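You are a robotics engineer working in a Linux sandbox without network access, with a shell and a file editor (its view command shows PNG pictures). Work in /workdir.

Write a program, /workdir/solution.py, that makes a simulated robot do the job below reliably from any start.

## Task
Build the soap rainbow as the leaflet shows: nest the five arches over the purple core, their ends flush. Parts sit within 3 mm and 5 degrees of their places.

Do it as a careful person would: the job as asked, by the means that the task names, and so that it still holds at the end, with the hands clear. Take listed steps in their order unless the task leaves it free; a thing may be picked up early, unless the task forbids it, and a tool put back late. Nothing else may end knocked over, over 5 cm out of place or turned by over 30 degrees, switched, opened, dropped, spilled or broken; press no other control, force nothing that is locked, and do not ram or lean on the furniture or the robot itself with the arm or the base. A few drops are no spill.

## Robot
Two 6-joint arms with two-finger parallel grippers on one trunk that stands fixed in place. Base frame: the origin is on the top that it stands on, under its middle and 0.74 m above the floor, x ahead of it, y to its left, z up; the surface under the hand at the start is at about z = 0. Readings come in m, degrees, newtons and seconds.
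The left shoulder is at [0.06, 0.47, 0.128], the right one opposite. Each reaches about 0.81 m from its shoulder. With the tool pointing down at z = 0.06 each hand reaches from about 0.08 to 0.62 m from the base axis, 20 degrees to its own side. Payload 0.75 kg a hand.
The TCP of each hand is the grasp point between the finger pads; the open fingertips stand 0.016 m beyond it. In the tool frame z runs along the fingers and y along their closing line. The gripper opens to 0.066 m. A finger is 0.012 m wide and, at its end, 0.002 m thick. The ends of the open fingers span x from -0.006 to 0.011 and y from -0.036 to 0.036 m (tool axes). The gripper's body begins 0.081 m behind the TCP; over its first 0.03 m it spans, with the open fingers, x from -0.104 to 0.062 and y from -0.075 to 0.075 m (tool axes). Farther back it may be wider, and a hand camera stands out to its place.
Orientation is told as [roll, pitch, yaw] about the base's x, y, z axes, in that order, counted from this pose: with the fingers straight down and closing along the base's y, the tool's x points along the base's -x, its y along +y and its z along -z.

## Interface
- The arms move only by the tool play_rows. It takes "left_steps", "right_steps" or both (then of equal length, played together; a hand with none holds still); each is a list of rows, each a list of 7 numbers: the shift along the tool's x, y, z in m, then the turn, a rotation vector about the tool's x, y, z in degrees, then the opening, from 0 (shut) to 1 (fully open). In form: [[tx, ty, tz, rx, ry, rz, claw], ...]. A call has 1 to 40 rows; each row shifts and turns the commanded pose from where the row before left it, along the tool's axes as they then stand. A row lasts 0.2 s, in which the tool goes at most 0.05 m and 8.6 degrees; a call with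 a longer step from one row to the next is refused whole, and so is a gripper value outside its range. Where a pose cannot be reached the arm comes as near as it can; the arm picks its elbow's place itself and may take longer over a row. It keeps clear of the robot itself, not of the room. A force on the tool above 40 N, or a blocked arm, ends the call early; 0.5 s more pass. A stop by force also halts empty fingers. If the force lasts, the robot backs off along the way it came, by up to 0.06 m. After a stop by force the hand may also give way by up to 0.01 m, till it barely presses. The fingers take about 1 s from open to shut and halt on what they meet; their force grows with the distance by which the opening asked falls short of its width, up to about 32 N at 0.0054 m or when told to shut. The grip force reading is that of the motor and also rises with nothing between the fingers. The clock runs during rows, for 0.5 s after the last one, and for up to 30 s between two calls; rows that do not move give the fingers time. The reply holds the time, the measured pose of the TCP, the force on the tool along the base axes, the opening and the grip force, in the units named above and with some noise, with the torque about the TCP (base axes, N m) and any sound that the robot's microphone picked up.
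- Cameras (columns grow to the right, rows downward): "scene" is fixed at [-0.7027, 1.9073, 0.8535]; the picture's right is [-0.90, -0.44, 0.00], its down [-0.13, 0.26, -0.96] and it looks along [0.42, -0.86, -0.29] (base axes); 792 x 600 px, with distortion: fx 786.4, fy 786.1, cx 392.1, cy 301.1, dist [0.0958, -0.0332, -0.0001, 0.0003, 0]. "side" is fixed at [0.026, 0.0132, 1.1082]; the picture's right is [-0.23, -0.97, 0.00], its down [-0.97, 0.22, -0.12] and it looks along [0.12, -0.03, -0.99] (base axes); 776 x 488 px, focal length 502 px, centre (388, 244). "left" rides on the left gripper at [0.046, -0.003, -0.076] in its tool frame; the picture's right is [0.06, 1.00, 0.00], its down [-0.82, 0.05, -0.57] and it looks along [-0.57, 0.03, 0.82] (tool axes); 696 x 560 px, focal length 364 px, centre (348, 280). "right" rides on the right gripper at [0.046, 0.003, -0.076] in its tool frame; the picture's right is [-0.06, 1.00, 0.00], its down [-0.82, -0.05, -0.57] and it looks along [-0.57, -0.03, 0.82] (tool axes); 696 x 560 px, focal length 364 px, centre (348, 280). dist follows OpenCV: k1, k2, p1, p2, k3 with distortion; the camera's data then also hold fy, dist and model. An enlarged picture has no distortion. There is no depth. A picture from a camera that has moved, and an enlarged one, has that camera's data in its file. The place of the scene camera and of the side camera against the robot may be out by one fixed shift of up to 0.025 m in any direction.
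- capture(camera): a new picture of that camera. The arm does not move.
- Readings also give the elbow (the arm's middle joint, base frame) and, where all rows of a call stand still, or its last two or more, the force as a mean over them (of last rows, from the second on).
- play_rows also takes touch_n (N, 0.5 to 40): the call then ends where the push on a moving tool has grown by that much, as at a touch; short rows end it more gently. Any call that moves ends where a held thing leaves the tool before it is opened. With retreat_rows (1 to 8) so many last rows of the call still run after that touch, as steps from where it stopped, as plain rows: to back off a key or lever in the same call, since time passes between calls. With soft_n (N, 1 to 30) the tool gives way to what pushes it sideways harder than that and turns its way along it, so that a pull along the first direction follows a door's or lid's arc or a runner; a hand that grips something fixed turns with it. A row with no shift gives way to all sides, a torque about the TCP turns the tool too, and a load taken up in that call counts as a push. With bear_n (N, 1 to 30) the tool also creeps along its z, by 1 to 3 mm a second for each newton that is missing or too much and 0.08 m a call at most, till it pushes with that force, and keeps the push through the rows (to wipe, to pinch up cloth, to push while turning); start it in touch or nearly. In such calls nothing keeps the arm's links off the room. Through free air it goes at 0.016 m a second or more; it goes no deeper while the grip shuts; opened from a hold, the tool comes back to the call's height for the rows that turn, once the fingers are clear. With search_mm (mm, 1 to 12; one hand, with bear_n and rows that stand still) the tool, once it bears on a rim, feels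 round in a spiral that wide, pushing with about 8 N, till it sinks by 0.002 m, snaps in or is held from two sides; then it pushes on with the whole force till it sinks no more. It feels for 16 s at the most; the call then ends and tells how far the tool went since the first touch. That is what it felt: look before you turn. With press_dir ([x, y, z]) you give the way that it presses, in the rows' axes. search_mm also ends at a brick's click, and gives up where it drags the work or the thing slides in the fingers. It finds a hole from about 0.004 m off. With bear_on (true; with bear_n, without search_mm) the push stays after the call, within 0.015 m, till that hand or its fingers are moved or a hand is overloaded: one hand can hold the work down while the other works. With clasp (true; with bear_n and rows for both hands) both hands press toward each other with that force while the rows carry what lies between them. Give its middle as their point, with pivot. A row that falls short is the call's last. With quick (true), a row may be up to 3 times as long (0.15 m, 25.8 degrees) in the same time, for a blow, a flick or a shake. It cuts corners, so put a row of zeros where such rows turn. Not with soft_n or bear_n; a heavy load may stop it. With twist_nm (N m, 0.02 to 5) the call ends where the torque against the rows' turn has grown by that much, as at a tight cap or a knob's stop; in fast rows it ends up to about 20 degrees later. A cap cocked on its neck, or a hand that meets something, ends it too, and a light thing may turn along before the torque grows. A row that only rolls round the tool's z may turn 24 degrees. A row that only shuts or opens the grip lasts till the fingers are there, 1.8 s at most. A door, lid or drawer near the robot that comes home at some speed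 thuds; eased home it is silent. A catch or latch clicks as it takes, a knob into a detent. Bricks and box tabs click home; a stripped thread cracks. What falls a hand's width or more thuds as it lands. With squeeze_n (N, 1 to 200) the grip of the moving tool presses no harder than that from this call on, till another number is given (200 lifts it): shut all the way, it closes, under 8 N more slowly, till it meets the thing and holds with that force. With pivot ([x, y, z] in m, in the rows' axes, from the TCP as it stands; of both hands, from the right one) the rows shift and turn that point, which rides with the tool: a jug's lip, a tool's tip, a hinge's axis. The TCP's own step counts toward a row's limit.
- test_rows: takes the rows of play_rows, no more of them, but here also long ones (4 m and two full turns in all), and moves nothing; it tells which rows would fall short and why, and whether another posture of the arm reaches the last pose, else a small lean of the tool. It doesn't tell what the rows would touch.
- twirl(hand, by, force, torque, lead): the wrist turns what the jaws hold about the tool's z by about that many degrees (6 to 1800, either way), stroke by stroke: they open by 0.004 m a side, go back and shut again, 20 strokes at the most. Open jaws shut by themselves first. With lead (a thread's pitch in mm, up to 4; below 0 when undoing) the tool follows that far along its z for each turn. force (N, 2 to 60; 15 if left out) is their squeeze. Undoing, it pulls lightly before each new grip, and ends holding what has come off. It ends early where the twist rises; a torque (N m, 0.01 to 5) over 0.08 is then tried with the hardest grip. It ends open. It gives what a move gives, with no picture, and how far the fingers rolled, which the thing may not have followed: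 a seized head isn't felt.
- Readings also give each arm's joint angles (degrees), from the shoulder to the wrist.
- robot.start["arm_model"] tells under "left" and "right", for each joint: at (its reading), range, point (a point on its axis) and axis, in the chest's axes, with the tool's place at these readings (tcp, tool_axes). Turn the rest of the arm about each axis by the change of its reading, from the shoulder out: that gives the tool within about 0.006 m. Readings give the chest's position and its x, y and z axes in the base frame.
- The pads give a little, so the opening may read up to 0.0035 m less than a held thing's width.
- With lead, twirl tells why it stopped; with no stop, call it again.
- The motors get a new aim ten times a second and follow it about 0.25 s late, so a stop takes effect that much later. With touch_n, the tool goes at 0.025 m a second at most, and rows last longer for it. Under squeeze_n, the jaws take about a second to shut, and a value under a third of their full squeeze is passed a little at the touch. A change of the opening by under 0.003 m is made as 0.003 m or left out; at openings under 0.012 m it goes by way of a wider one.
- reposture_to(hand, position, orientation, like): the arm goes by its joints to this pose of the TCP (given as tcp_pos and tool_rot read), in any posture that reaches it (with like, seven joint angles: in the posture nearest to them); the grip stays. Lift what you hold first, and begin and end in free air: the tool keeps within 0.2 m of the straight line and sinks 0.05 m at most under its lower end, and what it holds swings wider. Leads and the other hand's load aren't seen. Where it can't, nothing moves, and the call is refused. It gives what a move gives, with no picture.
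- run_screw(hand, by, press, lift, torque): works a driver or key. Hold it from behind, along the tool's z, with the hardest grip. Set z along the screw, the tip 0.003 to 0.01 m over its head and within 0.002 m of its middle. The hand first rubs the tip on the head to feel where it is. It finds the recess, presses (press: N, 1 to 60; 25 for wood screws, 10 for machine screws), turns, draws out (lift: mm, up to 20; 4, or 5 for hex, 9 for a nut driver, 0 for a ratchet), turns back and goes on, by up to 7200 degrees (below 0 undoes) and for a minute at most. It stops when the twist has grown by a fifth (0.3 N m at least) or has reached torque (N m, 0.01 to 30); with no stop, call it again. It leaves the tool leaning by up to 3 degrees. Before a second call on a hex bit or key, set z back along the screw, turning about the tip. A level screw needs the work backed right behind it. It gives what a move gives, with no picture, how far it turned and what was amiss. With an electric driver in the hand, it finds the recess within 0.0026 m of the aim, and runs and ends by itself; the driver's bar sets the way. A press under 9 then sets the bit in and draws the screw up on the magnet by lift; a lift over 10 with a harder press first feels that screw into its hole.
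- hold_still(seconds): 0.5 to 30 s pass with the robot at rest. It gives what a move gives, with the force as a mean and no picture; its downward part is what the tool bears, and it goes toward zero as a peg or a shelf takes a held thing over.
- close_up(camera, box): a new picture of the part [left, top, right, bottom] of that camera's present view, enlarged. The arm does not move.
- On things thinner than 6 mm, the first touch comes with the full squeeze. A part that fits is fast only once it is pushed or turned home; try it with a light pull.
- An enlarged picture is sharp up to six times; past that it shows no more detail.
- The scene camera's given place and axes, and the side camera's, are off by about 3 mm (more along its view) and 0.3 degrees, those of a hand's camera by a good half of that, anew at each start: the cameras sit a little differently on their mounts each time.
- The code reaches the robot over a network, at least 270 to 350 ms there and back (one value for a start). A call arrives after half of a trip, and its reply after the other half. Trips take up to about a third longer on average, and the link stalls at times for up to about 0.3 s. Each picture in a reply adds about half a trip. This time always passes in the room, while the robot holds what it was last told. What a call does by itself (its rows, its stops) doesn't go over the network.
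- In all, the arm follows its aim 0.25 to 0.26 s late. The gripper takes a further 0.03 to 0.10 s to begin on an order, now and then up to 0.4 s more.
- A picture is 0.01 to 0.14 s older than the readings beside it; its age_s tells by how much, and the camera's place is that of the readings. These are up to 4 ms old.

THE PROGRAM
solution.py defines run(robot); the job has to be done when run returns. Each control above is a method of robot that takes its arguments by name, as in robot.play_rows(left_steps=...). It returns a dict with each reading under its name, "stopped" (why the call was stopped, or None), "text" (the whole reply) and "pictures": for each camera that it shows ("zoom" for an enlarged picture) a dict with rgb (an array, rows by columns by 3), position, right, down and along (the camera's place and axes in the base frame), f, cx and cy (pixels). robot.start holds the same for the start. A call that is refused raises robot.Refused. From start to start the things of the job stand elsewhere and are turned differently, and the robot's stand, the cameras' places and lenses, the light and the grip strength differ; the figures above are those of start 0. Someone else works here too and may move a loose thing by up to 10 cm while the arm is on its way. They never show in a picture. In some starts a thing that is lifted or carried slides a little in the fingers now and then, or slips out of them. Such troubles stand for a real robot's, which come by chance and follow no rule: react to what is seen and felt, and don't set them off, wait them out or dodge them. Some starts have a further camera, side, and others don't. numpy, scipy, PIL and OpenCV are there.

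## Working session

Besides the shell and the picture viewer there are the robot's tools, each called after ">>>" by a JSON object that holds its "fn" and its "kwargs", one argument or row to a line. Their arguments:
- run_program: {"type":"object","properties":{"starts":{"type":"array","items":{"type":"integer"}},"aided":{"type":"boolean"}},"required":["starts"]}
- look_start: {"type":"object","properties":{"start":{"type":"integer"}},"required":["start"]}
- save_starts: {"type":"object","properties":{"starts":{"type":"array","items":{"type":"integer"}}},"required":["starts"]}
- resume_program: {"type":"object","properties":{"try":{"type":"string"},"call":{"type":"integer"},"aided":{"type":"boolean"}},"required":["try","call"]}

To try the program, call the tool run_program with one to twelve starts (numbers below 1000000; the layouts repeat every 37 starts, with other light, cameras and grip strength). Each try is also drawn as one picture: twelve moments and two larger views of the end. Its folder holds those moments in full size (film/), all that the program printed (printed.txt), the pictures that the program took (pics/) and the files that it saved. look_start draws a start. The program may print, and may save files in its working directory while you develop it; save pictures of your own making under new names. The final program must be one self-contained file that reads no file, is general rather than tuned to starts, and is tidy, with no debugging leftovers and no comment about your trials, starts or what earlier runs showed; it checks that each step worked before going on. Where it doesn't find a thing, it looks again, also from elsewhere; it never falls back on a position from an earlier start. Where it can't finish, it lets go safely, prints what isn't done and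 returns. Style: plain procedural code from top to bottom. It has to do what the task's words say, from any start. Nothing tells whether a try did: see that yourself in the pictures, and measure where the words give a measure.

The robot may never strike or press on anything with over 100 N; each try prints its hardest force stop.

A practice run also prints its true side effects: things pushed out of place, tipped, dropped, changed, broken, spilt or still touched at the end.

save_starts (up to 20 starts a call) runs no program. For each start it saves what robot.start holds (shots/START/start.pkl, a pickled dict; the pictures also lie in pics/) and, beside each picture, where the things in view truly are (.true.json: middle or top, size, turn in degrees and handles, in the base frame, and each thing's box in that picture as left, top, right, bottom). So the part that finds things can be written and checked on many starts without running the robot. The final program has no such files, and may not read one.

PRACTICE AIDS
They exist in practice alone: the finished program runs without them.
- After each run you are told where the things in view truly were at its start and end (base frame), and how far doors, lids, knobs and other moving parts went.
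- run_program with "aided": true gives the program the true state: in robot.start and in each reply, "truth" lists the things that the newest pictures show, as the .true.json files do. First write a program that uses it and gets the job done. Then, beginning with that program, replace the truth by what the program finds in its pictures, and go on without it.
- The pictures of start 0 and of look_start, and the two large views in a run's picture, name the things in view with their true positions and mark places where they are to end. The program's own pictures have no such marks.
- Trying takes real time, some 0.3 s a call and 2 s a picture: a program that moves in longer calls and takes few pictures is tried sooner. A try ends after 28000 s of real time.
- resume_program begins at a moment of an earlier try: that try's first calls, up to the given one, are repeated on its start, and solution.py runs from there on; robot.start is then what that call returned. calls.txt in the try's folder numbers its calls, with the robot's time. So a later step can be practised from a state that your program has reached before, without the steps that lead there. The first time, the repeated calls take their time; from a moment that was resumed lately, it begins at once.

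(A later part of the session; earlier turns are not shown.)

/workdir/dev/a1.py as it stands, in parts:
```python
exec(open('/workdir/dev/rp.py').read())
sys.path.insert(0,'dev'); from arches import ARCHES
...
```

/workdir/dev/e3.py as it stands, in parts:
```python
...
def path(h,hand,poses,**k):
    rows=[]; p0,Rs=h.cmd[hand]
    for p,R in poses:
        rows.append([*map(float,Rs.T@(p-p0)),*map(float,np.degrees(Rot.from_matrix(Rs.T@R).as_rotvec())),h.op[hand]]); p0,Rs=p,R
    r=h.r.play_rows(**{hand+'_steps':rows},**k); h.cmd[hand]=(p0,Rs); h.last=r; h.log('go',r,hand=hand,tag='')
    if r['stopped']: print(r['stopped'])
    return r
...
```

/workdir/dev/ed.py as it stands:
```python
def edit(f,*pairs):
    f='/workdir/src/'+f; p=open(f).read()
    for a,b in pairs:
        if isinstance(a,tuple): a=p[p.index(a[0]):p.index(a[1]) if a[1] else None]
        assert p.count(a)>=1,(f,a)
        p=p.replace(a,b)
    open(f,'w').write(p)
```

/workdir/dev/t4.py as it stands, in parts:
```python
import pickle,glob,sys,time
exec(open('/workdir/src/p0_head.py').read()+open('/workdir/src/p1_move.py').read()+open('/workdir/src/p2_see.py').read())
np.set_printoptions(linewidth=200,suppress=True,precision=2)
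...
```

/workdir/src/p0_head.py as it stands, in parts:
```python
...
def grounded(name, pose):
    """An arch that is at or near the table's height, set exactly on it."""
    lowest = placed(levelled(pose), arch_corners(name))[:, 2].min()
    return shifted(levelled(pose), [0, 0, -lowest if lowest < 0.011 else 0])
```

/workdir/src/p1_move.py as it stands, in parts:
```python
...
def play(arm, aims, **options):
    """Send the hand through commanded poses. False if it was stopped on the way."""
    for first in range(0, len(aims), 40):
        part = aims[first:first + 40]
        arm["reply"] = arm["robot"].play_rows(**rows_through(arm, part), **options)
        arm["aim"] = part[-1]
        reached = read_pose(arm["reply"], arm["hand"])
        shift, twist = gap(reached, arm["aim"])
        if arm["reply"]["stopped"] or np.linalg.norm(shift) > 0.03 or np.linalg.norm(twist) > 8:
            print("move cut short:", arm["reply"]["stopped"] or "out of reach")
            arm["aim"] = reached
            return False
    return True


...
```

```bash
cd /workdir && cat src/p4_job.py; cat dev/wrap.py; cat dev/ed.py
```

```text
# ---------------------------------------------------------------- finding things

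def park_left_arm(robot):
    """Take the left hand out of the right one's way."""
    arm = new_arm(robot, "left")
    for _ in range(3):
        if tool_pose(arm)[1][1] > 0.35:
            break
        glide(arm, [(leaning(0, 0, 0), np.array([0.28, 0.42, 0.25]))])
    return tool_pose(arm)[1][1] > 0.35


def survey_views(arm, x):
    """Pictures from high up, strip by strip over the table."""
    for y, lean in SURVEY:
        travel(arm, (leaning(lean, 0, 90), np.array([x, y, 0.27])))
        yield look(arm)


def turn_skew(arm, correction, mould):
    """Correct the tool's orientation; the mould, as seen from the tool, turns with it."""
    arm["skew"] = correction @ arm["skew"]
    tcp = tool_pose(arm)[1]
    return correction @ mould[0], tcp + correction @ (mould[1] - tcp)


def measure_mould(arm, mould):
    """Look at the mould from close by. That it is level gives the tilt of the tool's readings,
    and that it stays put while the hand moves along it gives their yaw."""
    seen = []
    for along, height in ((-0.01, 0.15), (-0.04, 0.13), (0.02, 0.13)):
        mould = facing(upright(mould, CORE_HEIGHT), mould[1] - SHOULDERS["right"])
        travel(arm, (mould[0] @ DOWN, placed(mould, np.array([along, 0, height - CORE_HEIGHT]))), 0.13)
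        if not seen:
            calibrate_mount(arm, look(arm))
        view = look(arm)
        cores = [pose for _, pose in sightings(view, "purple", CORE_HEIGHT)[:1]]
        fits = [fit_mould(view, upright(guess, guess[1][2]), firmness(5, 0.01), view["fingers"], 25)
                for guess in cores + [mould]]
        mould, match = max(fits, key=lambda fit: fit[1])
        if match < 0.6:
            return None
        mould = turn_skew(arm, turn(*np.degrees(np.cross(mould[0][:, 2], [0, 0, 1]))), mould)
        seen.append((view["tool"][1], mould[1] - view["tool"][1]))
    moved, looked_moved = seen[2][0] - seen[1][0], seen[1][1] - seen[2][1]
    yaw = np.degrees(np.arcsin(np.cross(unit(looked_moved * [1, 1, 0]), unit(moved * [1, 1, 0]))[2]))
    return facing(turn_skew(arm, turn(0, 0, np.clip(yaw, -8, 8)), mould), mould[1] - SHOULDERS["right"])


def find_mould(arm):
    """Search for the purple core, and measure the mould around it."""
    travel(arm, (leaning(0, 0, 90), np.array([0.27, SURVEY[0][0], 0.27])))
    arm["gain"] = TABLE_RGB / np.median(look(arm)["rgb"][:200, 200:500], axis=(0, 1))
    for x in (0.27, 0.22, 0.31):
        for view in survey_views(arm, x):
            for doubt, core in sightings(view, "purple", CORE_HEIGHT)[:1]:
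                if doubt < 0.009 and core[1][0] < 0.36 and wrist_room("right", (DOWN, core[1])) > 0:
                    mould = measure_mould(arm, core)
                    if mould is not None:
                        return mould
    return None


def survey(arm, world, x):
    """Find the arches that are still loose, and the front edge of the leaflets."""
    best, front = {}, np.ones(CELLS)
    for view in survey_views(arm, x):
        for sheet in paper_sheets(view):
            edge = on_level(view, sheet, 0)
            edge = edge[np.linalg.norm(edge - view["tool"][1], axis=1) < 0.45]
            np.minimum.at(front, cells_of(edge)[1], edge[:, 0])
        for name in LAYERS[LAYERS.index(world["top"]) + 1:]:
            for doubt, pose in sightings(view, name, LEG):
                doubt += 0.004 * sum(other == name and np.linalg.norm(place - pose[1]) < 0.04
                                     for other, place in world["missed"])
                if doubt < best.get(name, (0.016,))[0] and np.linalg.norm(pose[1] - SHOULDERS["right"]) < 0.74:
                    best[name] = doubt, pose
    world["leaflet"] = cv2.erode(front[None], np.ones((1, 21)))
    world["arches"].update({name: upright(pose, LEG) for name, (_, pose) in best.items()})


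def inspect(arm, world, name):
    """Look from several sides for an arch that is not as expected; forget it if it is not about there."""
    place = np.r_[world["arches"].pop(name)[1][:2], 0.03]
    views = []
    for pose in choose_viewpoints(arm, world, place):
        travel(arm, pose)
        views.append(look(arm))
    arch = any_pose(views, name, place)
    if arch is None:
        world["missed"].append((name, place))
    else:
        world["arches"][name] = grounded(name, arch)


def find_again(view, name, guess):
    """The exact pose of an arch that should lie about as guessed, or None."""
    guess = levelled(guess)
    vertical = np.abs(guess[0][2]) > 0.98
    belief = firmness(np.where(vertical, 12, [3, 1.5, 3] if vertical.any() else 6), np.where(vertical, 0.005, 0.015))
    fits = [fit_arch(view, name, guess, guess, belief, view["fingers"], reach) for reach in (12, 30)]
    patches = colour_patches(view, name)
    for patch in sorted(patches, key=cv2.contourArea)[-2:]:
        start = fit_patch(view, name, patch, guess, belief, view["fingers"])[0]
        fits.append(fit_arch(view, name, start, (guess[0], start[1]), belief, view["fingers"]))
    fits = [(pose, match) for pose, match in fits if match > 0.6 and abs(pose[1][2] - guess[1][2]) < 0.014]
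    return max(fits, key=lambda fit: fit[1])[0] if fits else None


def holding(arm):
    """Whether the fingers are still as far apart as when they shut on an arch."""
    return arm["claw"] == 0 and opening(arm) > max(arm["width"] - 0.004, 0.003)


def see_held(view, name, held, lifted=True):
    """Where the held arch now sits in the tool frame, or None if it is not seen there.
    Once lifted, it may have slid along the fingers or swung about the line between their pads."""
    prior = compose(view["tool"], held)
    pads = compose(inverse(held), (np.eye(3), TIP - [0, 0, BITE - WALL / 2]))
    belief = firmness([4, 8, 4], [0.001, 0.002, 0.005], pads) if lifted else firmness([5, 1.5, 4], 0.004)
    fits = [fit_arch(view, name, prior, prior, belief, view["border"], 9)]
    if fits[0][1] < 0.75:
        for patch in sorted(colour_patches(view, name), key=cv2.contourArea)[-1:]:
            start = fit_patch(view, name, patch, prior, belief, view["fingers"])[0]
            fits += [fit_arch(view, name, start, prior, belief, view[hidden]) for hidden in ("border", "fingers")]
    pose, match = max(fits, key=lambda fit: fit[1])
    return compose(inverse(view["tool"]), pose) if match > 0.5 else None


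def see_mould(view, world, name, arch):
    """Measure the mould anew by the edges that the hand and the arches leave in view."""
    hidden = paint(view["fingers"].copy(), project(view, arch, arch_corners(name)), 3)
    paint(hidden, project(view, world["mould"], arch_corners(world["top"])), 4)
    mould, match = fit_mould(view, world["mould"], firmness([0.5, 0.5, 0.7], [0.002, 0.003, 0.0015]), hidden, 14)
    if match > 0.6:
        world["mould"] = mould
    return match > 0.6


# ---------------------------------------------------------------- handling

def let_go(arm, claw):
    """Open the fingers and draw them back along themselves."""
    set_claw(arm, claw)
    glide(arm, [backed(tool_pose(arm), 0.045)], 0.01)


def approach(arm, world, name):
    """Choose a grip and bring the open hand before it. Returns the grip and the arch as seen from there."""
    for _ in range(3):
        grip = choose_grip(arm, world, name)
        if grip is None:
            break
        arm["claw"] = grip["claw"]
        travel(arm, backed(grip["poses"][0], 0.09))
        arch = find_again(look(arm), name, world["arches"][name])
        if arch is None:
            world["failed"].append(grip["poses"][0])
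            break
        shift, twist = gap(arch, world["arches"][name])
        world["arches"][name] = grounded(name, arch)
        room = wrist_room(arm["hand"], aim_for(arm, compose(arch, grip["pose"])))
        if np.linalg.norm(shift) < 0.02 and np.linalg.norm(twist) < 10 and room > 0.006:
            return grip, arch
    return None, None


def straddle(arm, name, grip, arch):
    """Bring the open fingers to their places on the arch, by sight. Returns its pose in the tool frame."""
    if not glide(arm, [backed(compose(arch, grip["pose"]), 0.04)], 0.012):
        return None
    allowed = np.array([0.0025, 0.0025, 0.0012, 2, 3, 2.5]) * (1 if grip["use"] == "nest" else 1.5)
    for distance, slack in ((0.032, 0), (0, 1), (0, 1), (0, 1.3), (0, 1.8)):
        if not settle(arm, backed(compose(arch, grip["pose"]), distance), 0.002):
            return None
        view = look(arm)
        before, arch = arch, find_again(view, name, arch)
        if arch is None or np.linalg.norm(arch[1] - before[1]) > 0.014:
            return None
        if np.all(np.abs(np.r_[gap(view["tool"], compose(arch, grip["pose"]))]) < slack * allowed):
            return compose(inverse(view["tool"]), arch)
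    return None


def grasp(arm, name, held):
    """Shut the fingers. Returns where the arch then sits between them, or None."""
    shut = set_claw(arm, 0.0)
    arm["width"] = opening(arm)
    return see_held(look(arm), name, held, lifted=False) if shut and holding(arm) else None


def twist_round(arm, world, name):
    """Cage the arch between the fingers, without squeezing, and turn it on the table."""
    steps = twist_of(world["arches"][name], tool_pose(arm))
    set_claw(arm, (2 * HALF_LENGTH + 0.0015) / FULL_OPENING)
    done = glide(arm, [tool for tool, _ in steps])
    world["arches"][name] = steps[-1][1]
    return done


def carry(arm, world, name, held, pose):
    """Lift the held arch just clear of the rest, and bring the tool to the pose."""
    axes, place = tool_pose(arm)
    height = max(clear_height(arm, world, name, held, pose), place[2])
    return glide(arm, [(axes, np.r_[place[:2], height])], 0.012) and travel(arm, pose, height) and holding(arm)


def set_aside(arm, world, name, grip, held):
    """Stand the held arch on a free spot of the table."""
    choice = choose_spot(arm, world, name, grip, held)
    if choice is None or not carry(arm, world, name, held, shifted(choice["poses"][0], [0, 0, 0.018])):
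        return False
    held = see_held(look(arm), name, held) or held
    pose = compose(choice["spot"], inverse(held))
    pose = shifted(pose, [0, 0, max(0.002 - placed(pose, hand_points(grip["claw"]))[:, 2].min(), 0)])
    if not (settle(arm, shifted(pose, [0, 0, 0.01]), 0.003) and shake_to(arm, shifted(pose, [0, 0, -0.002]), 1.0)):
        return False
    world["arches"][name] = choice["spot"]
    return True


def enters_pocket(name, arch, mould):
    """Whether both ends of an arch are down in the pocket, or its feet stand exactly over the opening."""
    feet = placed(compose(inverse(mould), arch), arch_corners(name).reshape(2, -1, 3)[:, [0, -1]])
    down, aside = feet[..., 2].min(axis=1).max(), np.abs(feet[..., 1]).max() - HALF_LENGTH
    return (down < RIM - 0.002 and aside < 0.002) or (down < RIM + 0.001 and aside < 0.0008)


def nest(arm, world, name, held):
    """Lower the held arch over the rainbow and ease it into the pocket, correcting by sight."""
    held = facing(held, [-1, 0, 0])
    height, presses = RADIUS[world["top"]] + LEG + 0.008, 0
    if not carry(arm, world, name, held, compose(shifted(world["mould"], [0, 0, height + 0.005]), inverse(held))):
        return False
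    for tried in range(16):
        pose = compose(shifted(world["mould"], [0, 0, height]), inverse(held))
        if not (settle(arm, pose, 0.0015) if height > 0 else shake_to(arm, pose, 1.3)) or not holding(arm):
            return False
        view = look(arm)
        held = see_held(view, name, held)
        if held is None:
            return False
        arch = compose(view["tool"], held)
        see_mould(view, world, name, arch)
        shift, twist = gap(arch, world["mould"])
        print("   nest %s h %.1f" % (name, height * 1e3), np.round(shift * 1e3, 1), np.round(twist, 1))
        if height < 0:
            presses += 1
            if enters_pocket(name, arch, world["mould"]) or presses == 3:
                world["arches"][name] = world["mould"]
                return True
            height = HOVER
        elif height > HOVER:
            height = HOVER
        elif np.all(np.abs(np.r_[shift[:2], twist]) < (1 + tried / 10) * np.array([0.0015, 0.0006, 1, 3, 0.8])):
            height = -0.001
    return False


def put_down(arm, world, name, held):
    """Lower an arch that is still in the hand onto whatever is under it."""
    points = placed(compose(tool_pose(arm), held), arch_corners(name))
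    drop = (points[:, 2] - height_maps(world, name)[-1][cells_of(points)]).min()
    glide(arm, [shifted(tool_pose(arm), [0, 0, -max(drop, 0)])], 0.006)


def move_arch(arm, world, name):
    """Take an arch one step on: into the mould if the grip allows, else to where a better one can be had."""
    grip, arch = approach(arm, world, name)
    if grip is None:
        return False
    held, done = straddle(arm, name, grip, arch), False
    if held is not None and grip["use"] == "twist":
        done = twist_round(arm, world, name)
    elif held is not None and (held := grasp(arm, name, held)) is not None:
        done = grip["use"] == "nest" and nest(arm, world, name, held)
        if not done and holding(arm):
            done = set_aside(arm, world, name, grip, held)
        if not done:
            world["arches"][name] = compose(tool_pose(arm), held)
        if not done and holding(arm):
            put_down(arm, world, name, held)
    let_go(arm, grip["claw"])
    if not done:
        world["failed"].append(grip["poses"][0])
    return done


def check_seat(arm, world, name):
    """Look, with the hand clear, whether an arch sits in its place."""
    pose = backed(compose(world["mould"], end_grip(name, 0, 0, 0)["pose"]), 0.045)
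    arm["claw"] = 1.0
    if opening(arm) < 0.06 or np.linalg.norm(gap(tool_pose(arm), pose)[0]) > 0.02:
        travel(arm, pose)
    view = look(arm)
    arch = find_again(view, name, world["mould"])
    if arch is None or not see_mould(view, world, name, arch):
        return False
    world["arches"][name] = arch
    print("   left %s" % name, np.round(gap(arch, world["mould"])[0] * 1e3, 1), np.round(gap(arch, world["mould"])[1], 1))
    shift, twist = gap(facing(arch, world["mould"][0][:, 0]), world["mould"])
    return np.all(np.abs(shift) < [0.0028, 0.0018, 0.0015]) and np.all(np.abs(twist) < [2, 10, 3])


def add_layer(arm, world, name):
    """Bring one arch to its place, starting over from what is seen whenever a step fails."""
    surveys = 0
    for _ in range(16):
        if name not in world["arches"]:
            survey(arm, world, (0.27, 0.22, 0.31)[surveys % 3])
            surveys += 1
        elif np.linalg.norm(world["arches"][name][1] - world["mould"][1]) < 0.008 and check_seat(arm, world, name):
            del world["arches"][name]
            world["top"] = name
            return True
        elif not move_arch(arm, world, name):
            print("The", name, "arch is not where it should be; looking for it.")
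            arm["claw"] = 1.0
            inspect(arm, world, name)
    return False


def run(robot):
    if not park_left_arm(robot):
        print("Not done: the left arm could not be moved out of the way.")
        return
    arm = new_arm(robot, "right")
    world = {"mould": find_mould(arm), "top": "purple", "arches": {}, "missed": [], "failed": []}
    if world["mould"] is None:
        print("Not done: the mould was not found.")
        return
    for name in LAYERS[1:]:
        if not add_layer(arm, world, name):
            print("Not done:", ", ".join(LAYERS[LAYERS.index(name):]), "not nested.")
            break
    else:
        print("The rainbow is built.")
    travel(arm, (leaning(0, 0, 45), np.array([0.28, -0.35, 0.22])))

# ---- development wrapper
import pickle as _pk, builtins as _b, time as _t, traceback as _tb
_LOG=[]; _out=open('dev.txt','w'); _PIC=[0]
def print(*a):
    _b.print(len(_LOG),*a,file=_out,flush=True)
    if not str(a[0]).startswith('  '): _b.print(len(_LOG),*a)
class _Proxy:
    def __init__(s,r): s._r=r; s.start=r.start; s.Refused=r.Refused
    def __getattr__(s,k):
        f=getattr(s._r,k)
        def g(**kw):
            r=f(**kw); d={a:b for a,b in r.items() if a!='pictures'}; d['call']=k; d['kw']=kw
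            d['cams']={c:{a:b for a,b in p.items() if a!='rgb'} for c,p in r.get('pictures',{}).items()}
            _LOG.append(d); return r
        return g
def _hook(name,after):
    f=globals()[name]
    def g(*a,**k):
        r=f(*a,**k); after(r,*a,**k); return r
    globals()[name]=g
def _truth(name):
    for d in _LOG[::-1]:
        if d['call']=='capture':
            for t in d.get('truth',[]):
                if name+' soap' in t['name']: return t['centre'],t['yaw'],t['tilt']
            return None
def _r(x,k=1,n=1): return np.round(np.array(x)*k,n).tolist()
def _onlook(v,arm): _LOG[-1]['arm']={k:(x.copy() if hasattr(x,'copy') else x) for k,x in arm.items() if k in('skew','gain','mount','mount_error','sag')}; _LOG[-1]['opening']=v['opening']
_hook('look',_onlook)
_hook('find_mould',lambda m,arm:print('  mould',m and _r(m[1],1e3),m and _r(degrees_of(m[0])),'skew',_r(degrees_of(arm['skew'])),'mount',_r(arm['mount_error'],1e3)))
def _ang(R):
    up=R[2]; return 'yaw%.0f up%s'%(np.degrees(np.arctan2(R[1,0],R[0,0])),_r(up,1,2))
_hook('survey',lambda r,arm,w,x:print('  survey',{k:_r(p[1][:2],1e3,0) for k,p in w['arches'].items()},'leaflet',_r(w['leaflet'][0,160:400:40],1e3,0)))
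_hook('choose_grip',lambda c,arm,w,n:print('  grip',n,c and (c['use'],round(float(c['cost'])),'lean',_r(lean_of(arm['hand'],c['poses'][0])[0],1,0),'d',_r(-c['pose'][0][:,2],1,2),'close',_r(c['pose'][0][:,1],1,1),round(c['claw'],2))))
_hook('choose_spot',lambda c,arm,w,n,g,h:print('  spot',n,c and (round(float(c['cost'])),_r(c['spot'][1],1e3,0),_ang(c['spot'][0]),_r(lean_of(arm['hand'],c['poses'][0])[0],1,0))))
def _mid(n,p): return _r(placed(p,np.array([0,0,(RADIUS[n]-LEG)/2])),1e3,0)
_hook('find_again',lambda p,v,n,g:print('  again',n,p and (_mid(n,p),_ang(p[0])),_truth(n)))
_hook('any_pose',lambda p,v,n,g:print('  any',n,p and (_mid(n,p),_ang(p[0])),_truth(n)))
_hook('see_held',lambda p,v,n,h,**k:print('  held',n,p and (_r(gap(p,h)[0],1e3),_r(gap(p,h)[1])),v['opening'],_truth(n)))
_run=run
def run(robot):
    t=_t.process_time()
    try: _run(_Proxy(robot))
    except Exception: print(_tb.format_exc())
    finally: _pk.dump(({a:b for a,b in robot.start.items() if a!='pictures'},_LOG),open('log.pkl','wb')); print('  cpu',_t.process_time()-t)
def edit(f,*pairs):
    f='/workdir/src/'+f; p=open(f).read()
    for a,b in pairs:
        if isinstance(a,tuple): a=p[p.index(a[0]):p.index(a[1]) if a[1] else None]
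        assert p.count(a)>=1,(f,a)
        p=p.replace(a,b)
    open(f,'w').write(p)
```

```bash
cd /workdir && cp -r src src_v3 && cat > /tmp/e1.py <<'E'
import sys; sys.path.insert(0,'/workdir/dev')
from ed import edit
edit('p4_job.py',('        world["arches"][name] = grounded(name, arch)\n        room','        world["arches"][name] = arch[0], grounded(name, arch)[1]\n        room'))
edit('p1_move.py',('np.linalg.norm(shift) > 0.03 or np.linalg.norm(twist) > 8','np.linalg.norm(shift) > 0.045 or np.linalg.norm(twist) > 10'))
E
python3 /tmp/e1.py && sh mk.sh && cat dev/plan_all.py && cat dev/ev.py
```

```text
import sys,json,numpy as np
sys.path.insert(0,'.'); sys.path.insert(0,'dev')
import final as F
from final import *
from arches import ARCHES
F.robot_agrees=lambda arm,poses:True
F.tool_pose=lambda arm:arm['pose']
def things(s):
    out={}
    for c in('scene','side','right','left'):
        try: d=json.load(open(f'shots/{s}/pics/000_{c}.true.json'))
        except: continue
        for t in (d if isinstance(d,list) else d.get('truth',d.get('things'))): out[t['name']]=t
    return out
import time
for s in map(int,sys.argv[1:]) if len(sys.argv)>1 else range(37):
    T=things(s); m=T['rainbow mould']['centre'] if 'rainbow mould' in T else [T['soap stamp body']['centre'][0]+.023,T['soap stamp body']['centre'][1]-.46]
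    world={'mould':(turn(0,0,90),np.array([m[0],m[1],CORE_HEIGHT])),'top':'purple','failed':[],'leaflet':np.full((1,CELLS),m[0]+.2),
           'arches':{n:(turn(0,0,yaw),np.array([x,y,LEG])) for k,n,x,y,h,yaw in ARCHES if k==s}}
    arm={'pose':(leaning(0,0,90),np.array([.24,-.1,.1])),'hand':'right','sag':np.array([.002,-.002,-.004,0,0,0]),'skew':np.eye(3)}; line=[]
    for n in LAYERS[1:]:
        steps=[]
        for k in range(4):
            c=choose_grip(arm,world,n)
            if c is None: steps.append(f'NONE{np.round(world["arches"][n][1][:2],3)}'); break
            if c['use']=='nest':
                if c['cost']>12: steps.append('sq%.0f'%c['cost'])
                break
            arm['pose']=c['poses'][0]; side=abs(c['pose'][0][0,1])>.9
            if c['use']=='twist':
                world['arches'][n]=twist_of(world['arches'][n],arm['pose'])[-1][1]; steps.append('tw%.0f/%.0f'%(c['cost'],np.degrees(np.arcsin(abs(c['pose'][0][2,1]))))); continue
            sp=choose_spot(arm,world,n,c,inverse(c['pose']))
            steps.append(('S' if side else 'e')+'%.0f'%c['cost']+('/%.0f'%sp['cost'] if sp else ' NOSPOT'))
            if sp is None: break
            world['arches'][n]=sp['spot']
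        if steps: line.append(n[0]+' '+' '.join(steps))
        del world['arches'][n]; world['top']=n
    print(s,'; '.join(line),flush=True)
# events: the lines round every failure
import sys,glob,re
for d in sorted(x for a in sys.argv[1:] for x in glob.glob('/workdir/runs/'+a)):
    L=open(d+'/dev.txt').read().splitlines(); grip=None; out=[]
    for i,l in enumerate(L):
        if '  grip ' in l: grip=l
        if 'is not where' in l or 'Traceback' in l:
            g=re.search(r"grip (\w+) (?:None|\('(\w+)', (\d+), 'lean', (\[.*?\]), 'd', (\[.*?\]))",grip)
            prev=[x for x in L[max(0,i-4):i] if 'cut short' not in x and 'spot' not in x and '  grip' not in x and '   nest' not in x][-1:]
            cut=[re.sub(r'move cut short: |\(right hand\): |; the comm.*','',x) for x in L[i-2:i] if 'cut short' in x]
            print(d.split('/')[-1],g.group(1,2,4,5),cut); 
            for x in prev+L[i+1:i+2]: print('      ',re.sub(r' +',' ',x)[:140])
```

>>> {"fn": "run_program", "kwargs": {
  "starts": [5,8,9,10,11,12,13,14,15,16],
  "aided": true
}}

```text
start 5: the program ran to its end; ended at 857 s after 282 calls; force stops 0; side effects: none; picture: runs/016_start5/film.png
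truly, at the start (base frame, m): blue soap arch middle [0.367, -0.247, 0.013], turned -2.0 degrees; green soap arch middle [0.378, -0.067, 0.017], turned -110.0 degrees; yellow soap arch middle [0.328, 0.052, 0.02], turned 10.0 degrees; orange soap arch middle [0.236, -0.258, 0.024], turned 172.0 degrees; red soap arch middle [0.231, 0.051, 0.027], turned -98.0 degrees; clamp frame middle [0.29, 0.188, 0.004], turned 0.0 degrees; rainbow mould middle [0.24, -0.1, 0.02], turned -90.0 degrees; teal letter block middle [0.315, 0.27, 0.021], turned -90.0 degrees; rainbow leaflet middle [0.569, -0.161, 0.133], turned -89.0 degrees; letter rack middle [0.315, 0.36, 0.006], turned -90.0 degrees; stamp leaflet middle [0.529, 0.36, 0.133], turned -90.0 degrees; soap stamp body middle [0.217, 0.36, 0.02], turned -90.0 degrees
truly, at the end (base frame, m): blue soap arch middle [0.239, -0.101, 0.033], turned -90.0 degrees; green soap arch middle [0.239, -0.101, 0.037], turned -90.0 degrees; yellow soap arch middle [0.239, -0.101, 0.04], turned -90.0 degrees; orange soap arch middle [0.239, -0.101, 0.044], turned 90.0 degrees; red soap arch middle [0.24, -0.101, 0.047], turned -90.0 degrees; soap stamp body middle [0.217, 0.36, 0.02], turned -90.0 degrees; letter rack middle [0.315, 0.36, 0.006], turned -90.0 degrees; teal letter block middle [0.315, 0.27, 0.021], turned -90.0 degrees; stamp leaflet middle [0.529, 0.36, 0.133], turned -90.0 degrees; rainbow mould middle [0.24, -0.101, 0.02], turned -90.0 degrees; clamp frame middle [0.29, 0.188, 0.004], turned 0.0 degrees; rainbow leaflet middle [0.569, -0.161, 0.133], turned -89.0 degrees
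68 The green arch is not where it should be; looking for it.
142 move cut short: stopped in row 13 (right hand): the held thing left the tool; the commanded pose is now the measured one
144 The yellow arch is not where it should be; looking for it.
208 move cut short: stopped in row 9 (right hand): the held thing left the tool; the commanded pose is now the measured one
210 The orange arch is not where it should be; looking for it.
281 The rainbow is built.

start 8: the program ran to its end; ended at 913 s after 313 calls; force stops 0; side effects: none; picture: runs/016_start8/film.png
truly, at the start (base frame, m): blue soap arch middle [0.135, -0.198, 0.013], turned -32.0 degrees; green soap arch middle [0.245, 0.129, 0.017], turned 1.0 degrees; yellow soap arch middle [0.336, -0.375, 0.02], turned -165.0 degrees; orange soap arch middle [0.182, -0.288, 0.024], turned 166.0 degrees; red soap arch middle [0.106, -0.018, 0.027], turned -4.0 degrees; stamp leaflet middle [0.529, 0.36, 0.133], turned -90.0 degrees; green letter block middle [0.315, 0.45, 0.021], turned -90.0 degrees; purple letter block middle [0.315, 0.42, 0.021], turned -90.0 degrees; orange letter block middle [0.315, 0.39, 0.021], turned -90.0 degrees; blue letter block middle [0.315, 0.36, 0.021], turned -90.0 degrees; letter rack middle [0.315, 0.36, 0.006], turned -90.0 degrees; yellow letter block middle [0.315, 0.33, 0.021], turned -90.0 degrees; red letter block middle [0.315, 0.3, 0.021], turned -90.0 degrees; teal letter block middle [0.315, 0.27, 0.021], turned -90.0 degrees; soap stamp body middle [0.217, 0.36, 0.02], turned -90.0 degrees; rainbow mould middle [0.24, -0.1, 0.02], turned -90.0 degrees
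truly, at the end (base frame, m): blue soap arch middle [0.238, -0.101, 0.033], turned 90.0 degrees; green soap arch middle [0.239, -0.101, 0.037], turned -90.0 degrees; yellow soap arch middle [0.239, -0.101, 0.04], turned 90.0 degrees; orange soap arch middle [0.238, -0.102, 0.044], turned 90.0 degrees; red soap arch middle [0.238, -0.102, 0.047], turned 90.0 degrees; stamp leaflet middle [0.529, 0.36, 0.133], turned -90.0 degrees; green letter block middle [0.315, 0.45, 0.021], turned -90.0 degrees; purple letter block middle [0.315, 0.42, 0.021], turned -90.0 degrees; orange letter block middle [0.315, 0.39, 0.021], turned -90.0 degrees; blue letter block middle [0.315, 0.36, 0.021], turned -90.0 degrees; letter rack middle [0.315, 0.36, 0.006], turned -90.0 degrees; yellow letter block middle [0.315, 0.33, 0.021], turned -90.0 degrees; red letter block middle [0.315, 0.3, 0.021], turned -90.0 degrees; teal letter block middle [0.315, 0.27, 0.021], turned -90.0 degrees; soap stamp body middle [0.217, 0.36, 0.02], turned -90.0 degrees; rainbow mould middle [0.239, -0.101, 0.02], turned -90.0 degrees
89 move cut short: stopped in row 22 (right hand): the held thing left the tool; the commanded pose is now the measured one
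91 The green arch is not where it should be; looking for it.
114 move cut short: stopped in row 6 (right hand): the held thing left the tool; the commanded pose is now the measured one
116 The green arch is not where it should be; looking for it.
162 move cut short: stopped in row 5 (right hand): the held thing left the tool; the commanded pose is now the measured one
164 The yellow arch is not where it should be; looking for it.
185 move cut short: stopped in row 8 (right hand): the held thing left the tool; the commanded pose is now the measured one
187 The yellow arch is not where it should be; looking for it.
312 The rainbow is built.

start 9: the program ran to its end; ended at 804 s after 260 calls; force stops 0; side effects: none; picture: runs/016_start9/film.png
truly, at the start (base frame, m): blue soap arch middle [0.075, -0.118, 0.013], turned -18.0 degrees; green soap arch middle [0.379, -0.004, 0.017], turned -171.0 degrees; yellow soap arch middle [0.124, -0.029, 0.02], turned 163.0 degrees; orange soap arch middle [0.348, -0.177, 0.024], turned -73.0 degrees; red soap arch middle [0.163, 0.1, 0.027], turned 22.0 degrees; rainbow mould middle [0.24, -0.1, 0.02], turned -90.0 degrees; clamp frame middle [0.29, 0.188, 0.004], turned 0.0 degrees; rainbow leaflet middle [0.526, -0.148, 0.133], turned -92.0 degrees; teal letter block middle [0.315, 0.27, 0.021], turned -90.0 degrees; letter rack middle [0.315, 0.36, 0.006], turned -90.0 degrees; stamp leaflet middle [0.529, 0.36, 0.133], turned -90.0 degrees; soap stamp body middle [0.217, 0.36, 0.02], turned -90.0 degrees
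truly, at the end (base frame, m): blue soap arch middle [0.241, -0.101, 0.033], turned -90.0 degrees; green soap arch middle [0.239, -0.1, 0.037], turned 90.0 degrees; yellow soap arch middle [0.24, -0.1, 0.04], turned -90.0 degrees; orange soap arch middle [0.239, -0.1, 0.044], turned -90.0 degrees; red soap arch middle [0.24, -0.1, 0.047], turned 90.0 degrees; soap stamp body middle [0.217, 0.36, 0.02], turned -90.0 degrees; letter rack middle [0.315, 0.36, 0.006], turned -90.0 degrees; teal letter block middle [0.315, 0.27, 0.021], turned -90.0 degrees; stamp leaflet middle [0.529, 0.36, 0.133], turned -90.0 degrees; rainbow mould middle [0.24, -0.101, 0.02], turned -90.0 degrees; clamp frame middle [0.29, 0.188, 0.004], turned 0.0 degrees; rainbow leaflet middle [0.526, -0.148, 0.133], turned -92.0 degrees
259 The rainbow is built.

start 10: the program ran to its end; ended at 559 s after 184 calls; force stops 0; side effects: none; picture: runs/016_start10/film.png
truly, at the start (base frame, m): blue soap arch middle [0.269, -0.235, 0.013], turned 4.0 degrees; green soap arch middle [0.2, 0.073, 0.017], turned 61.0 degrees; yellow soap arch middle [0.173, -0.321, 0.02], turned -116.0 degrees; orange soap arch middle [0.393, -0.097, 0.024], turned 3.0 degrees; red soap arch middle [0.308, 0.089, 0.027], turned 75.0 degrees; rainbow mould middle [0.24, -0.1, 0.02], turned -90.0 degrees; clamp frame middle [0.29, 0.188, 0.004], turned 0.0 degrees; rainbow leaflet middle [0.561, -0.105, 0.133], turned -90.0 degrees; teal letter block middle [0.315, 0.27, 0.021], turned -90.0 degrees; red letter block middle [0.315, 0.3, 0.021], turned -90.0 degrees; yellow letter block middle [0.315, 0.33, 0.021], turned -90.0 degrees; blue letter block middle [0.315, 0.36, 0.021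], turned -90.0 degrees; letter rack middle [0.315, 0.36, 0.006], turned -90.0 degrees; soap stamp body middle [0.217, 0.36, 0.02], turned -90.0 degrees; orange letter block middle [0.315, 0.39, 0.021], turned -90.0 degrees
truly, at the end (base frame, m): blue soap arch middle [0.238, -0.101, 0.033], turned 90.0 degrees; green soap arch middle [0.239, -0.1, 0.037], turned 90.0 degrees; yellow soap arch middle [0.239, -0.1, 0.04], turned -90.0 degrees; orange soap arch middle [0.238, -0.1, 0.044], turned 90.0 degrees; red soap arch middle [0.24, -0.1, 0.047], turned 90.0 degrees; purple letter block middle [0.315, 0.42, 0.021], turned -90.0 degrees; green letter block middle [0.315, 0.45, 0.021], turned -90.0 degrees; orange letter block middle [0.315, 0.39, 0.021], turned -90.0 degrees; blue letter block middle [0.315, 0.36, 0.021], turned -90.0 degrees; yellow letter block middle [0.315, 0.33, 0.021], turned -90.0 degrees; soap stamp body middle [0.217, 0.36, 0.02], turned -90.0 degrees; letter rack middle [0.315, 0.36, 0.006], turned -90.0 degrees; red letter block middle [0.315, 0.3, 0.021], turned -90.0 degrees; teal letter block middle [0.315, 0.27, 0.021], turned -90.0 degrees; stamp leaflet middle [0.529, 0.36, 0.133], turned -90.0 degrees; rainbow mould middle [0.239, -0.101, 0.02], turned -90.0 degrees
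183 The rainbow is built.

start 11: the program ran to its end; ended at 509 s after 209 calls; force stops 0; side effects: none; picture: runs/016_start11/film.png
truly, at the start (base frame, m): blue soap arch middle [0.353, -0.085, 0.013], turned -178.0 degrees; green soap arch middle [0.365, 0.036, 0.017], turned -10.0 degrees; yellow soap arch middle [0.296, -0.235, 0.02], turned 72.0 degrees; orange soap arch middle [0.327, -0.349, 0.024], turned 96.0 degrees; red soap arch middle [0.257, 0.072, 0.027], turned 144.0 degrees; rainbow mould middle [0.24, -0.1, 0.02], turned -90.0 degrees; clamp frame middle [0.29, 0.188, 0.004], turned 0.0 degrees; rainbow leaflet middle [0.524, -0.162, 0.133], turned -94.0 degrees; teal letter block middle [0.315, 0.27, 0.021], turned -90.0 degrees; red letter block middle [0.315, 0.3, 0.021], turned -90.0 degrees; letter rack middle [0.315, 0.36, 0.006], turned -90.0 degrees; stamp leaflet middle [0.529, 0.36, 0.133], turned -90.0 degrees
truly, at the end (base frame, m): blue soap arch middle [0.24, -0.1, 0.033], turned -90.0 degrees; green soap arch middle [0.429, 0.109, 0.017], turned -16.0 degrees; yellow soap arch middle [0.296, -0.235, 0.02], turned 72.0 degrees; orange soap arch middle [0.327, -0.349, 0.024], turned 96.0 degrees; red soap arch middle [0.257, 0.072, 0.027], turned 144.0 degrees; letter rack middle [0.315, 0.36, 0.006], turned -90.0 degrees; soap stamp body middle [0.217, 0.36, 0.02], turned -90.0 degrees; red letter block middle [0.315, 0.3, 0.021], turned -90.0 degrees; teal letter block middle [0.315, 0.27, 0.021], turned -90.0 degrees; stamp leaflet middle [0.529, 0.36, 0.133], turned -90.0 degrees; rainbow mould middle [0.24, -0.1, 0.02], turned -90.0 degrees; rainbow leaflet middle [0.524, -0.162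, 0.133], turned -94.0 degrees; clamp frame middle [0.29, 0.188, 0.004], turned 0.0 degrees
64 The green arch is not where it should be; looking for it.
73 The green arch is not where it should be; looking for it.
82 The green arch is not where it should be; looking for it.
91 The green arch is not where it should be; looking for it.
100 The green arch is not where it should be; looking for it.
109 The green arch is not where it should be; looking for it.
118 The green arch is not where it should be; looking for it.
127 The green arch is not where it should be; looking for it.
136 The green arch is not where it should be; looking for it.
145 The green arch is not where it should be; looking for it.
154 The green arch is not where it should be; looking for it.
163 The green arch is not where it should be; looking for it.
172 The green arch is not where it should be; looking for it.
181 The green arch is not where it should be; looking for it.
190 The green arch is not where it should be; looking for it.
199 The green arch is not where it should be; looking for it.
208 Not done: green, yellow, orange, red not nested.

start 12: the program ran to its end; ended at 2202 s after 682 calls; force stops 0; side effects: none; picture: runs/016_start12/film.png
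truly, at the start (base frame, m): blue soap arch middle [0.098, -0.04, 0.013], turned 85.0 degrees; green soap arch middle [0.389, 0.021, 0.017], turned -72.0 degrees; yellow soap arch middle [0.147, -0.299, 0.02], turned -121.0 degrees; orange soap arch middle [0.368, -0.11, 0.024], turned 109.0 degrees; red soap arch middle [0.104, -0.143, 0.027], turned 61.0 degrees; green letter block middle [0.315, 0.4, 0.021], turned -90.0 degrees; purple letter block middle [0.315, 0.37, 0.021], turned -90.0 degrees; stamp leaflet middle [0.529, 0.31, 0.133], turned -90.0 degrees; orange letter block middle [0.315, 0.34, 0.021], turned -90.0 degrees; blue letter block middle [0.315, 0.31, 0.021], turned -90.0 degrees; letter rack middle [0.315, 0.31, 0.006], turned -90.0 degrees; yellow letter block middle [0.315, 0.28, 0.021], turned -90.0 degrees; red letter block middle [0.315, 0.25, 0.021], turned -90.0 degrees; soap stamp body middle [0.217, 0.31, 0.02], turned -90.0 degrees; teal letter block middle [0.315, 0.22, 0.021], turned -90.0 degrees; rainbow mould middle [0.24, -0.15, 0.02], turned -90.0 degrees
truly, at the end (base frame, m): blue soap arch middle [0.24, -0.151, 0.033], turned -90.0 degrees; green soap arch middle [0.242, -0.151, 0.037], turned -90.0 degrees; yellow soap arch middle [0.242, -0.151, 0.04], turned 90.0 degrees; orange soap arch middle [0.241, -0.151, 0.044], turned 89.0 degrees; red soap arch middle [0.242, -0.151, 0.047], turned 90.0 degrees; green letter block middle [0.315, 0.4, 0.021], turned -90.0 degrees; purple letter block middle [0.315, 0.37, 0.021], turned -90.0 degrees; stamp leaflet middle [0.529, 0.31, 0.133], turned -90.0 degrees; orange letter block middle [0.315, 0.34, 0.021], turned -90.0 degrees; rainbow mould middle [0.241, -0.151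, 0.02], turned -90.0 degrees; blue letter block middle [0.315, 0.31, 0.021], turned -90.0 degrees; letter rack middle [0.315, 0.31, 0.006], turned -90.0 degrees; yellow letter block middle [0.315, 0.28, 0.021], turned -90.0 degrees; red letter block middle [0.315, 0.25, 0.021], turned -90.0 degrees; soap stamp body middle [0.217, 0.31, 0.02], turned -90.0 degrees; rainbow leaflet middle [0.56, -0.192, 0.133], turned -89.0 degrees
62 move cut short: stopped in row 6 (right hand): the held thing left the tool; the commanded pose is now the measured one
64 The blue arch is not where it should be; looking for it.
106 move cut short: stopped in row 14 (right hand): the held thing left the tool; the commanded pose is now the measured one
108 The blue arch is not where it should be; looking for it.
117 The blue arch is not where it should be; looking for it.
269 move cut short: stopped in row 15 (right hand): the held thing left the tool; the commanded pose is now the measured one
271 The yellow arch is not where it should be; looking for it.
541 move cut short: stopped in row 10 (right hand): the held thing left the tool; the commanded pose is now the measured one
543 The yellow arch is not where it should be; looking for it.
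681 The rainbow is built.

start 13: the program ran to its end; ended at 672 s after 226 calls; force stops 0; side effects: none; picture: runs/016_start13/film.png
truly, at the start (base frame, m): blue soap arch middle [0.124, -0.081, 0.013], turned -73.0 degrees; green soap arch middle [0.109, -0.173, 0.017], turned -82.0 degrees; yellow soap arch middle [0.174, -0.249, 0.02], turned -161.0 degrees; orange soap arch middle [0.295, 0.071, 0.024], turned -130.0 degrees; red soap arch middle [0.398, -0.192, 0.027], turned -63.0 degrees; rainbow mould middle [0.24, -0.1, 0.02], turned -90.0 degrees; clamp frame middle [0.29, 0.188, 0.004], turned 0.0 degrees; rainbow leaflet middle [0.566, -0.14, 0.133], turned -94.0 degrees; teal letter block middle [0.315, 0.27, 0.021], turned -90.0 degrees; yellow letter block middle [0.315, 0.33, 0.021], turned -90.0 degrees; blue letter block middle [0.315, 0.36, 0.021], turned -90.0 degrees; letter rack middle [0.315, 0.36, 0.006], turned -90.0 degrees; soap stamp body middle [0.217, 0.36, 0.02], turned -90.0 degrees; orange letter block middle [0.315, 0.39, 0.021], turned -90.0 degrees
truly, at the end (base frame, m): blue soap arch middle [0.239, -0.1, 0.033], turned 90.0 degrees; green soap arch middle [0.239, -0.1, 0.037], turned -90.0 degrees; yellow soap arch middle [0.24, -0.1, 0.04], turned -90.0 degrees; orange soap arch middle [0.24, -0.099, 0.044], turned -90.0 degrees; red soap arch middle [0.239, -0.1, 0.047], turned -90.0 degrees; purple letter block middle [0.315, 0.42, 0.021], turned -90.0 degrees; green letter block middle [0.315, 0.45, 0.021], turned -90.0 degrees; orange letter block middle [0.315, 0.39, 0.021], turned -90.0 degrees; blue letter block middle [0.315, 0.36, 0.021], turned -90.0 degrees; yellow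 letter block middle [0.315, 0.33, 0.021], turned -90.0 degrees; letter rack middle [0.315, 0.36, 0.006], turned -90.0 degrees; soap stamp body middle [0.217, 0.36, 0.02], turned -90.0 degrees; teal letter block middle [0.315, 0.27, 0.021], turned -90.0 degrees; stamp leaflet middle [0.529, 0.36, 0.133], turned -90.0 degrees; rainbow mould middle [0.24, -0.1, 0.02], turned -90.0 degrees; clamp frame middle [0.29, 0.188, 0.004], turned 0.0 degrees
225 The rainbow is built.

start 14: the program ran to its end; ended at 718 s after 225 calls; force stops 0; side effects: none; picture: runs/016_start14/film.png
truly, at the start (base frame, m): blue soap arch middle [0.283, -0.254, 0.013], turned -167.0 degrees; green soap arch middle [0.27, 0.09, 0.017], turned 78.0 degrees; yellow soap arch middle [0.137, -0.185, 0.02], turned 123.0 degrees; orange soap arch middle [0.247, -0.374, 0.024], turned 89.0 degrees; red soap arch middle [0.357, -0.091, 0.027], turned 48.0 degrees; stamp leaflet middle [0.529, 0.36, 0.133], turned -90.0 degrees; green letter block middle [0.315, 0.45, 0.021], turned -90.0 degrees; purple letter block middle [0.315, 0.42, 0.021], turned -90.0 degrees; orange letter block middle [0.315, 0.39, 0.021], turned -90.0 degrees; blue letter block middle [0.315, 0.36, 0.021], turned -90.0 degrees; yellow letter block middle [0.315, 0.33, 0.021], turned -90.0 degrees; letter rack middle [0.315, 0.36, 0.006], turned -90.0 degrees; red letter block middle [0.315, 0.3, 0.021], turned -90.0 degrees; teal letter block middle [0.315, 0.27, 0.021], turned -90.0 degrees; soap stamp body middle [0.217, 0.36, 0.02], turned -90.0 degrees; rainbow leaflet middle [0.549, -0.17, 0.133], turned -87.0 degrees
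truly, at the end (base frame, m): blue soap arch middle [0.24, -0.101, 0.033], turned -90.0 degrees; green soap arch middle [0.239, -0.101, 0.037], turned 90.0 degrees; yellow soap arch middle [0.24, -0.101, 0.04], turned 90.0 degrees; orange soap arch middle [0.24, -0.101, 0.044], turned 90.0 degrees; red soap arch middle [0.24, -0.101, 0.047], turned 90.0 degrees; stamp leaflet middle [0.529, 0.36, 0.133], turned -90.0 degrees; green letter block middle [0.315, 0.45, 0.021], turned -90.0 degrees; purple letter block middle [0.315, 0.42, 0.021], turned -90.0 degrees; orange letter block middle [0.315, 0.39, 0.021], turned -90.0 degrees; blue letter block middle [0.315, 0.36, 0.021], turned -90.0 degrees; yellow letter block middle [0.315, 0.33, 0.021], turned -90.0 degrees; letter rack middle [0.315, 0.36, 0.006], turned -90.0 degrees; red letter block middle [0.315, 0.3, 0.021], turned -90.0 degrees; rainbow mould middle [0.24, -0.101, 0.02], turned -90.0 degrees; teal letter block middle [0.315, 0.27, 0.021], turned -90.0 degrees; rainbow leaflet middle [0.549, -0.17, 0.133], turned -87.0 degrees
224 The rainbow is built.

start 15: the program ran to its end; ended at 1366 s after 378 calls; force stops 0; side effects: none; picture: runs/016_start15/film.png
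truly, at the start (base frame, m): blue soap arch middle [0.363, -0.305, 0.013], turned 91.0 degrees; green soap arch middle [0.227, 0.076, 0.017], turned 148.0 degrees; yellow soap arch middle [0.387, -0.081, 0.02], turned 21.0 degrees; orange soap arch middle [0.22, -0.341, 0.024], turned -178.0 degrees; red soap arch middle [0.366, 0.035, 0.027], turned 71.0 degrees; stamp leaflet middle [0.529, 0.36, 0.133], turned -90.0 degrees; green letter block middle [0.315, 0.45, 0.021], turned -90.0 degrees; purple letter block middle [0.315, 0.42, 0.021], turned -90.0 degrees; orange letter block middle [0.315, 0.39, 0.021], turned -90.0 degrees; blue letter block middle [0.315, 0.36, 0.021], turned -90.0 degrees; yellow letter block middle [0.315, 0.33, 0.021], turned -90.0 degrees; letter rack middle [0.315, 0.36, 0.006], turned -90.0 degrees; red letter block middle [0.315, 0.3, 0.021], turned -90.0 degrees; teal letter block middle [0.315, 0.27, 0.021], turned -90.0 degrees; soap stamp body middle [0.217, 0.36, 0.02], turned -90.0 degrees; clamp frame middle [0.29, 0.188, 0.004], turned 0.0 degrees
truly, at the end (base frame, m): blue soap arch middle [0.238, -0.099, 0.033], turned 90.0 degrees; green soap arch middle [0.239, -0.099, 0.037], turned -90.0 degrees; yellow soap arch middle [0.239, -0.099, 0.04], turned -90.0 degrees; orange soap arch middle [0.238, -0.099, 0.044], turned -90.0 degrees; red soap arch middle [0.238, -0.099, 0.047], turned 90.0 degrees; stamp leaflet middle [0.529, 0.36, 0.133], turned -90.0 degrees; green letter block middle [0.315, 0.45, 0.021], turned -90.0 degrees; purple letter block middle [0.315, 0.42, 0.021], turned -90.0 degrees; orange letter block middle [0.315, 0.39, 0.021], turned -90.0 degrees; blue letter block middle [0.315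, 0.36, 0.021], turned -90.0 degrees; yellow letter block middle [0.315, 0.33, 0.021], turned -90.0 degrees; letter rack middle [0.315, 0.36, 0.006], turned -90.0 degrees; rainbow mould middle [0.239, -0.1, 0.02], turned -90.0 degrees; red letter block middle [0.315, 0.3, 0.021], turned -90.0 degrees; teal letter block middle [0.315, 0.27, 0.021], turned -90.0 degrees; soap stamp body middle [0.217, 0.36, 0.02], turned -90.0 degrees
92 move cut short: stopped in row 7 (right hand): the held thing left the tool; the commanded pose is now the measured one
94 The green arch is not where it should be; looking for it.
241 move cut short: stopped in row 23 (right hand): the held thing left the tool; the commanded pose is now the measured one
243 The orange arch is not where it should be; looking for it.
377 The rainbow is built.

start 16: the program ran to its end; ended at 800 s after 249 calls; force stops 0; side effects: none; picture: runs/016_start16/film.png
truly, at the start (base frame, m): blue soap arch middle [0.113, -0.101, 0.013], turned -23.0 degrees; green soap arch middle [0.132, 0.062, 0.017], turned -141.0 degrees; yellow soap arch middle [0.333, -0.266, 0.02], turned 38.0 degrees; orange soap arch middle [0.275, -0.405, 0.024], turned 21.0 degrees; red soap arch middle [0.316, 0.053, 0.027], turned -174.0 degrees; green letter block middle [0.315, 0.45, 0.021], turned -90.0 degrees; purple letter block middle [0.315, 0.42, 0.021], turned -90.0 degrees; stamp leaflet middle [0.529, 0.36, 0.133], turned -90.0 degrees; orange letter block middle [0.315, 0.39, 0.021], turned -90.0 degrees; blue letter block middle [0.315, 0.36, 0.021], turned -90.0 degrees; letter rack middle [0.315, 0.36, 0.006], turned -90.0 degrees; yellow letter block middle [0.315, 0.33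, 0.021], turned -90.0 degrees; red letter block middle [0.315, 0.3, 0.021], turned -90.0 degrees; teal letter block middle [0.315, 0.27, 0.021], turned -90.0 degrees; soap stamp body middle [0.217, 0.36, 0.02], turned -90.0 degrees; clamp frame middle [0.29, 0.188, 0.004], turned 0.0 degrees
truly, at the end (base frame, m): blue soap arch middle [0.24, -0.101, 0.033], turned 90.0 degrees; green soap arch middle [0.24, -0.102, 0.037], turned -90.0 degrees; yellow soap arch middle [0.24, -0.102, 0.04], turned 90.0 degrees; orange soap arch middle [0.241, -0.101, 0.044], turned 90.0 degrees; red soap arch middle [0.241, -0.101, 0.047], turned -91.0 degrees; green letter block middle [0.315, 0.45, 0.021], turned -90.0 degrees; purple letter block middle [0.315, 0.42, 0.021], turned -90.0 degrees; stamp leaflet middle [0.529, 0.36, 0.133], turned -90.0 degrees; orange letter block middle [0.315, 0.39, 0.021], turned -90.0 degrees; blue letter block middle [0.315, 0.36, 0.021], turned -90.0 degrees; letter rack middle [0.315, 0.36, 0.006], turned -90.0 degrees; yellow letter block middle [0.315, 0.33, 0.021], turned -90.0 degrees; red letter block middle [0.315, 0.3, 0.021], turned -90.0 degrees; teal letter block middle [0.315, 0.27, 0.021], turned -90.0 degrees; soap stamp body middle [0.217, 0.36, 0.02], turned -90.0 degrees; rainbow mould middle [0.24, -0.101, 0.02], turned -90.0 degrees
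235 move cut short: stopped in row 12 (right hand): the held thing left the tool; the commanded pose is now the measured one
237 The red arch is not where it should be; looking for it.
248 The rainbow is built.
```

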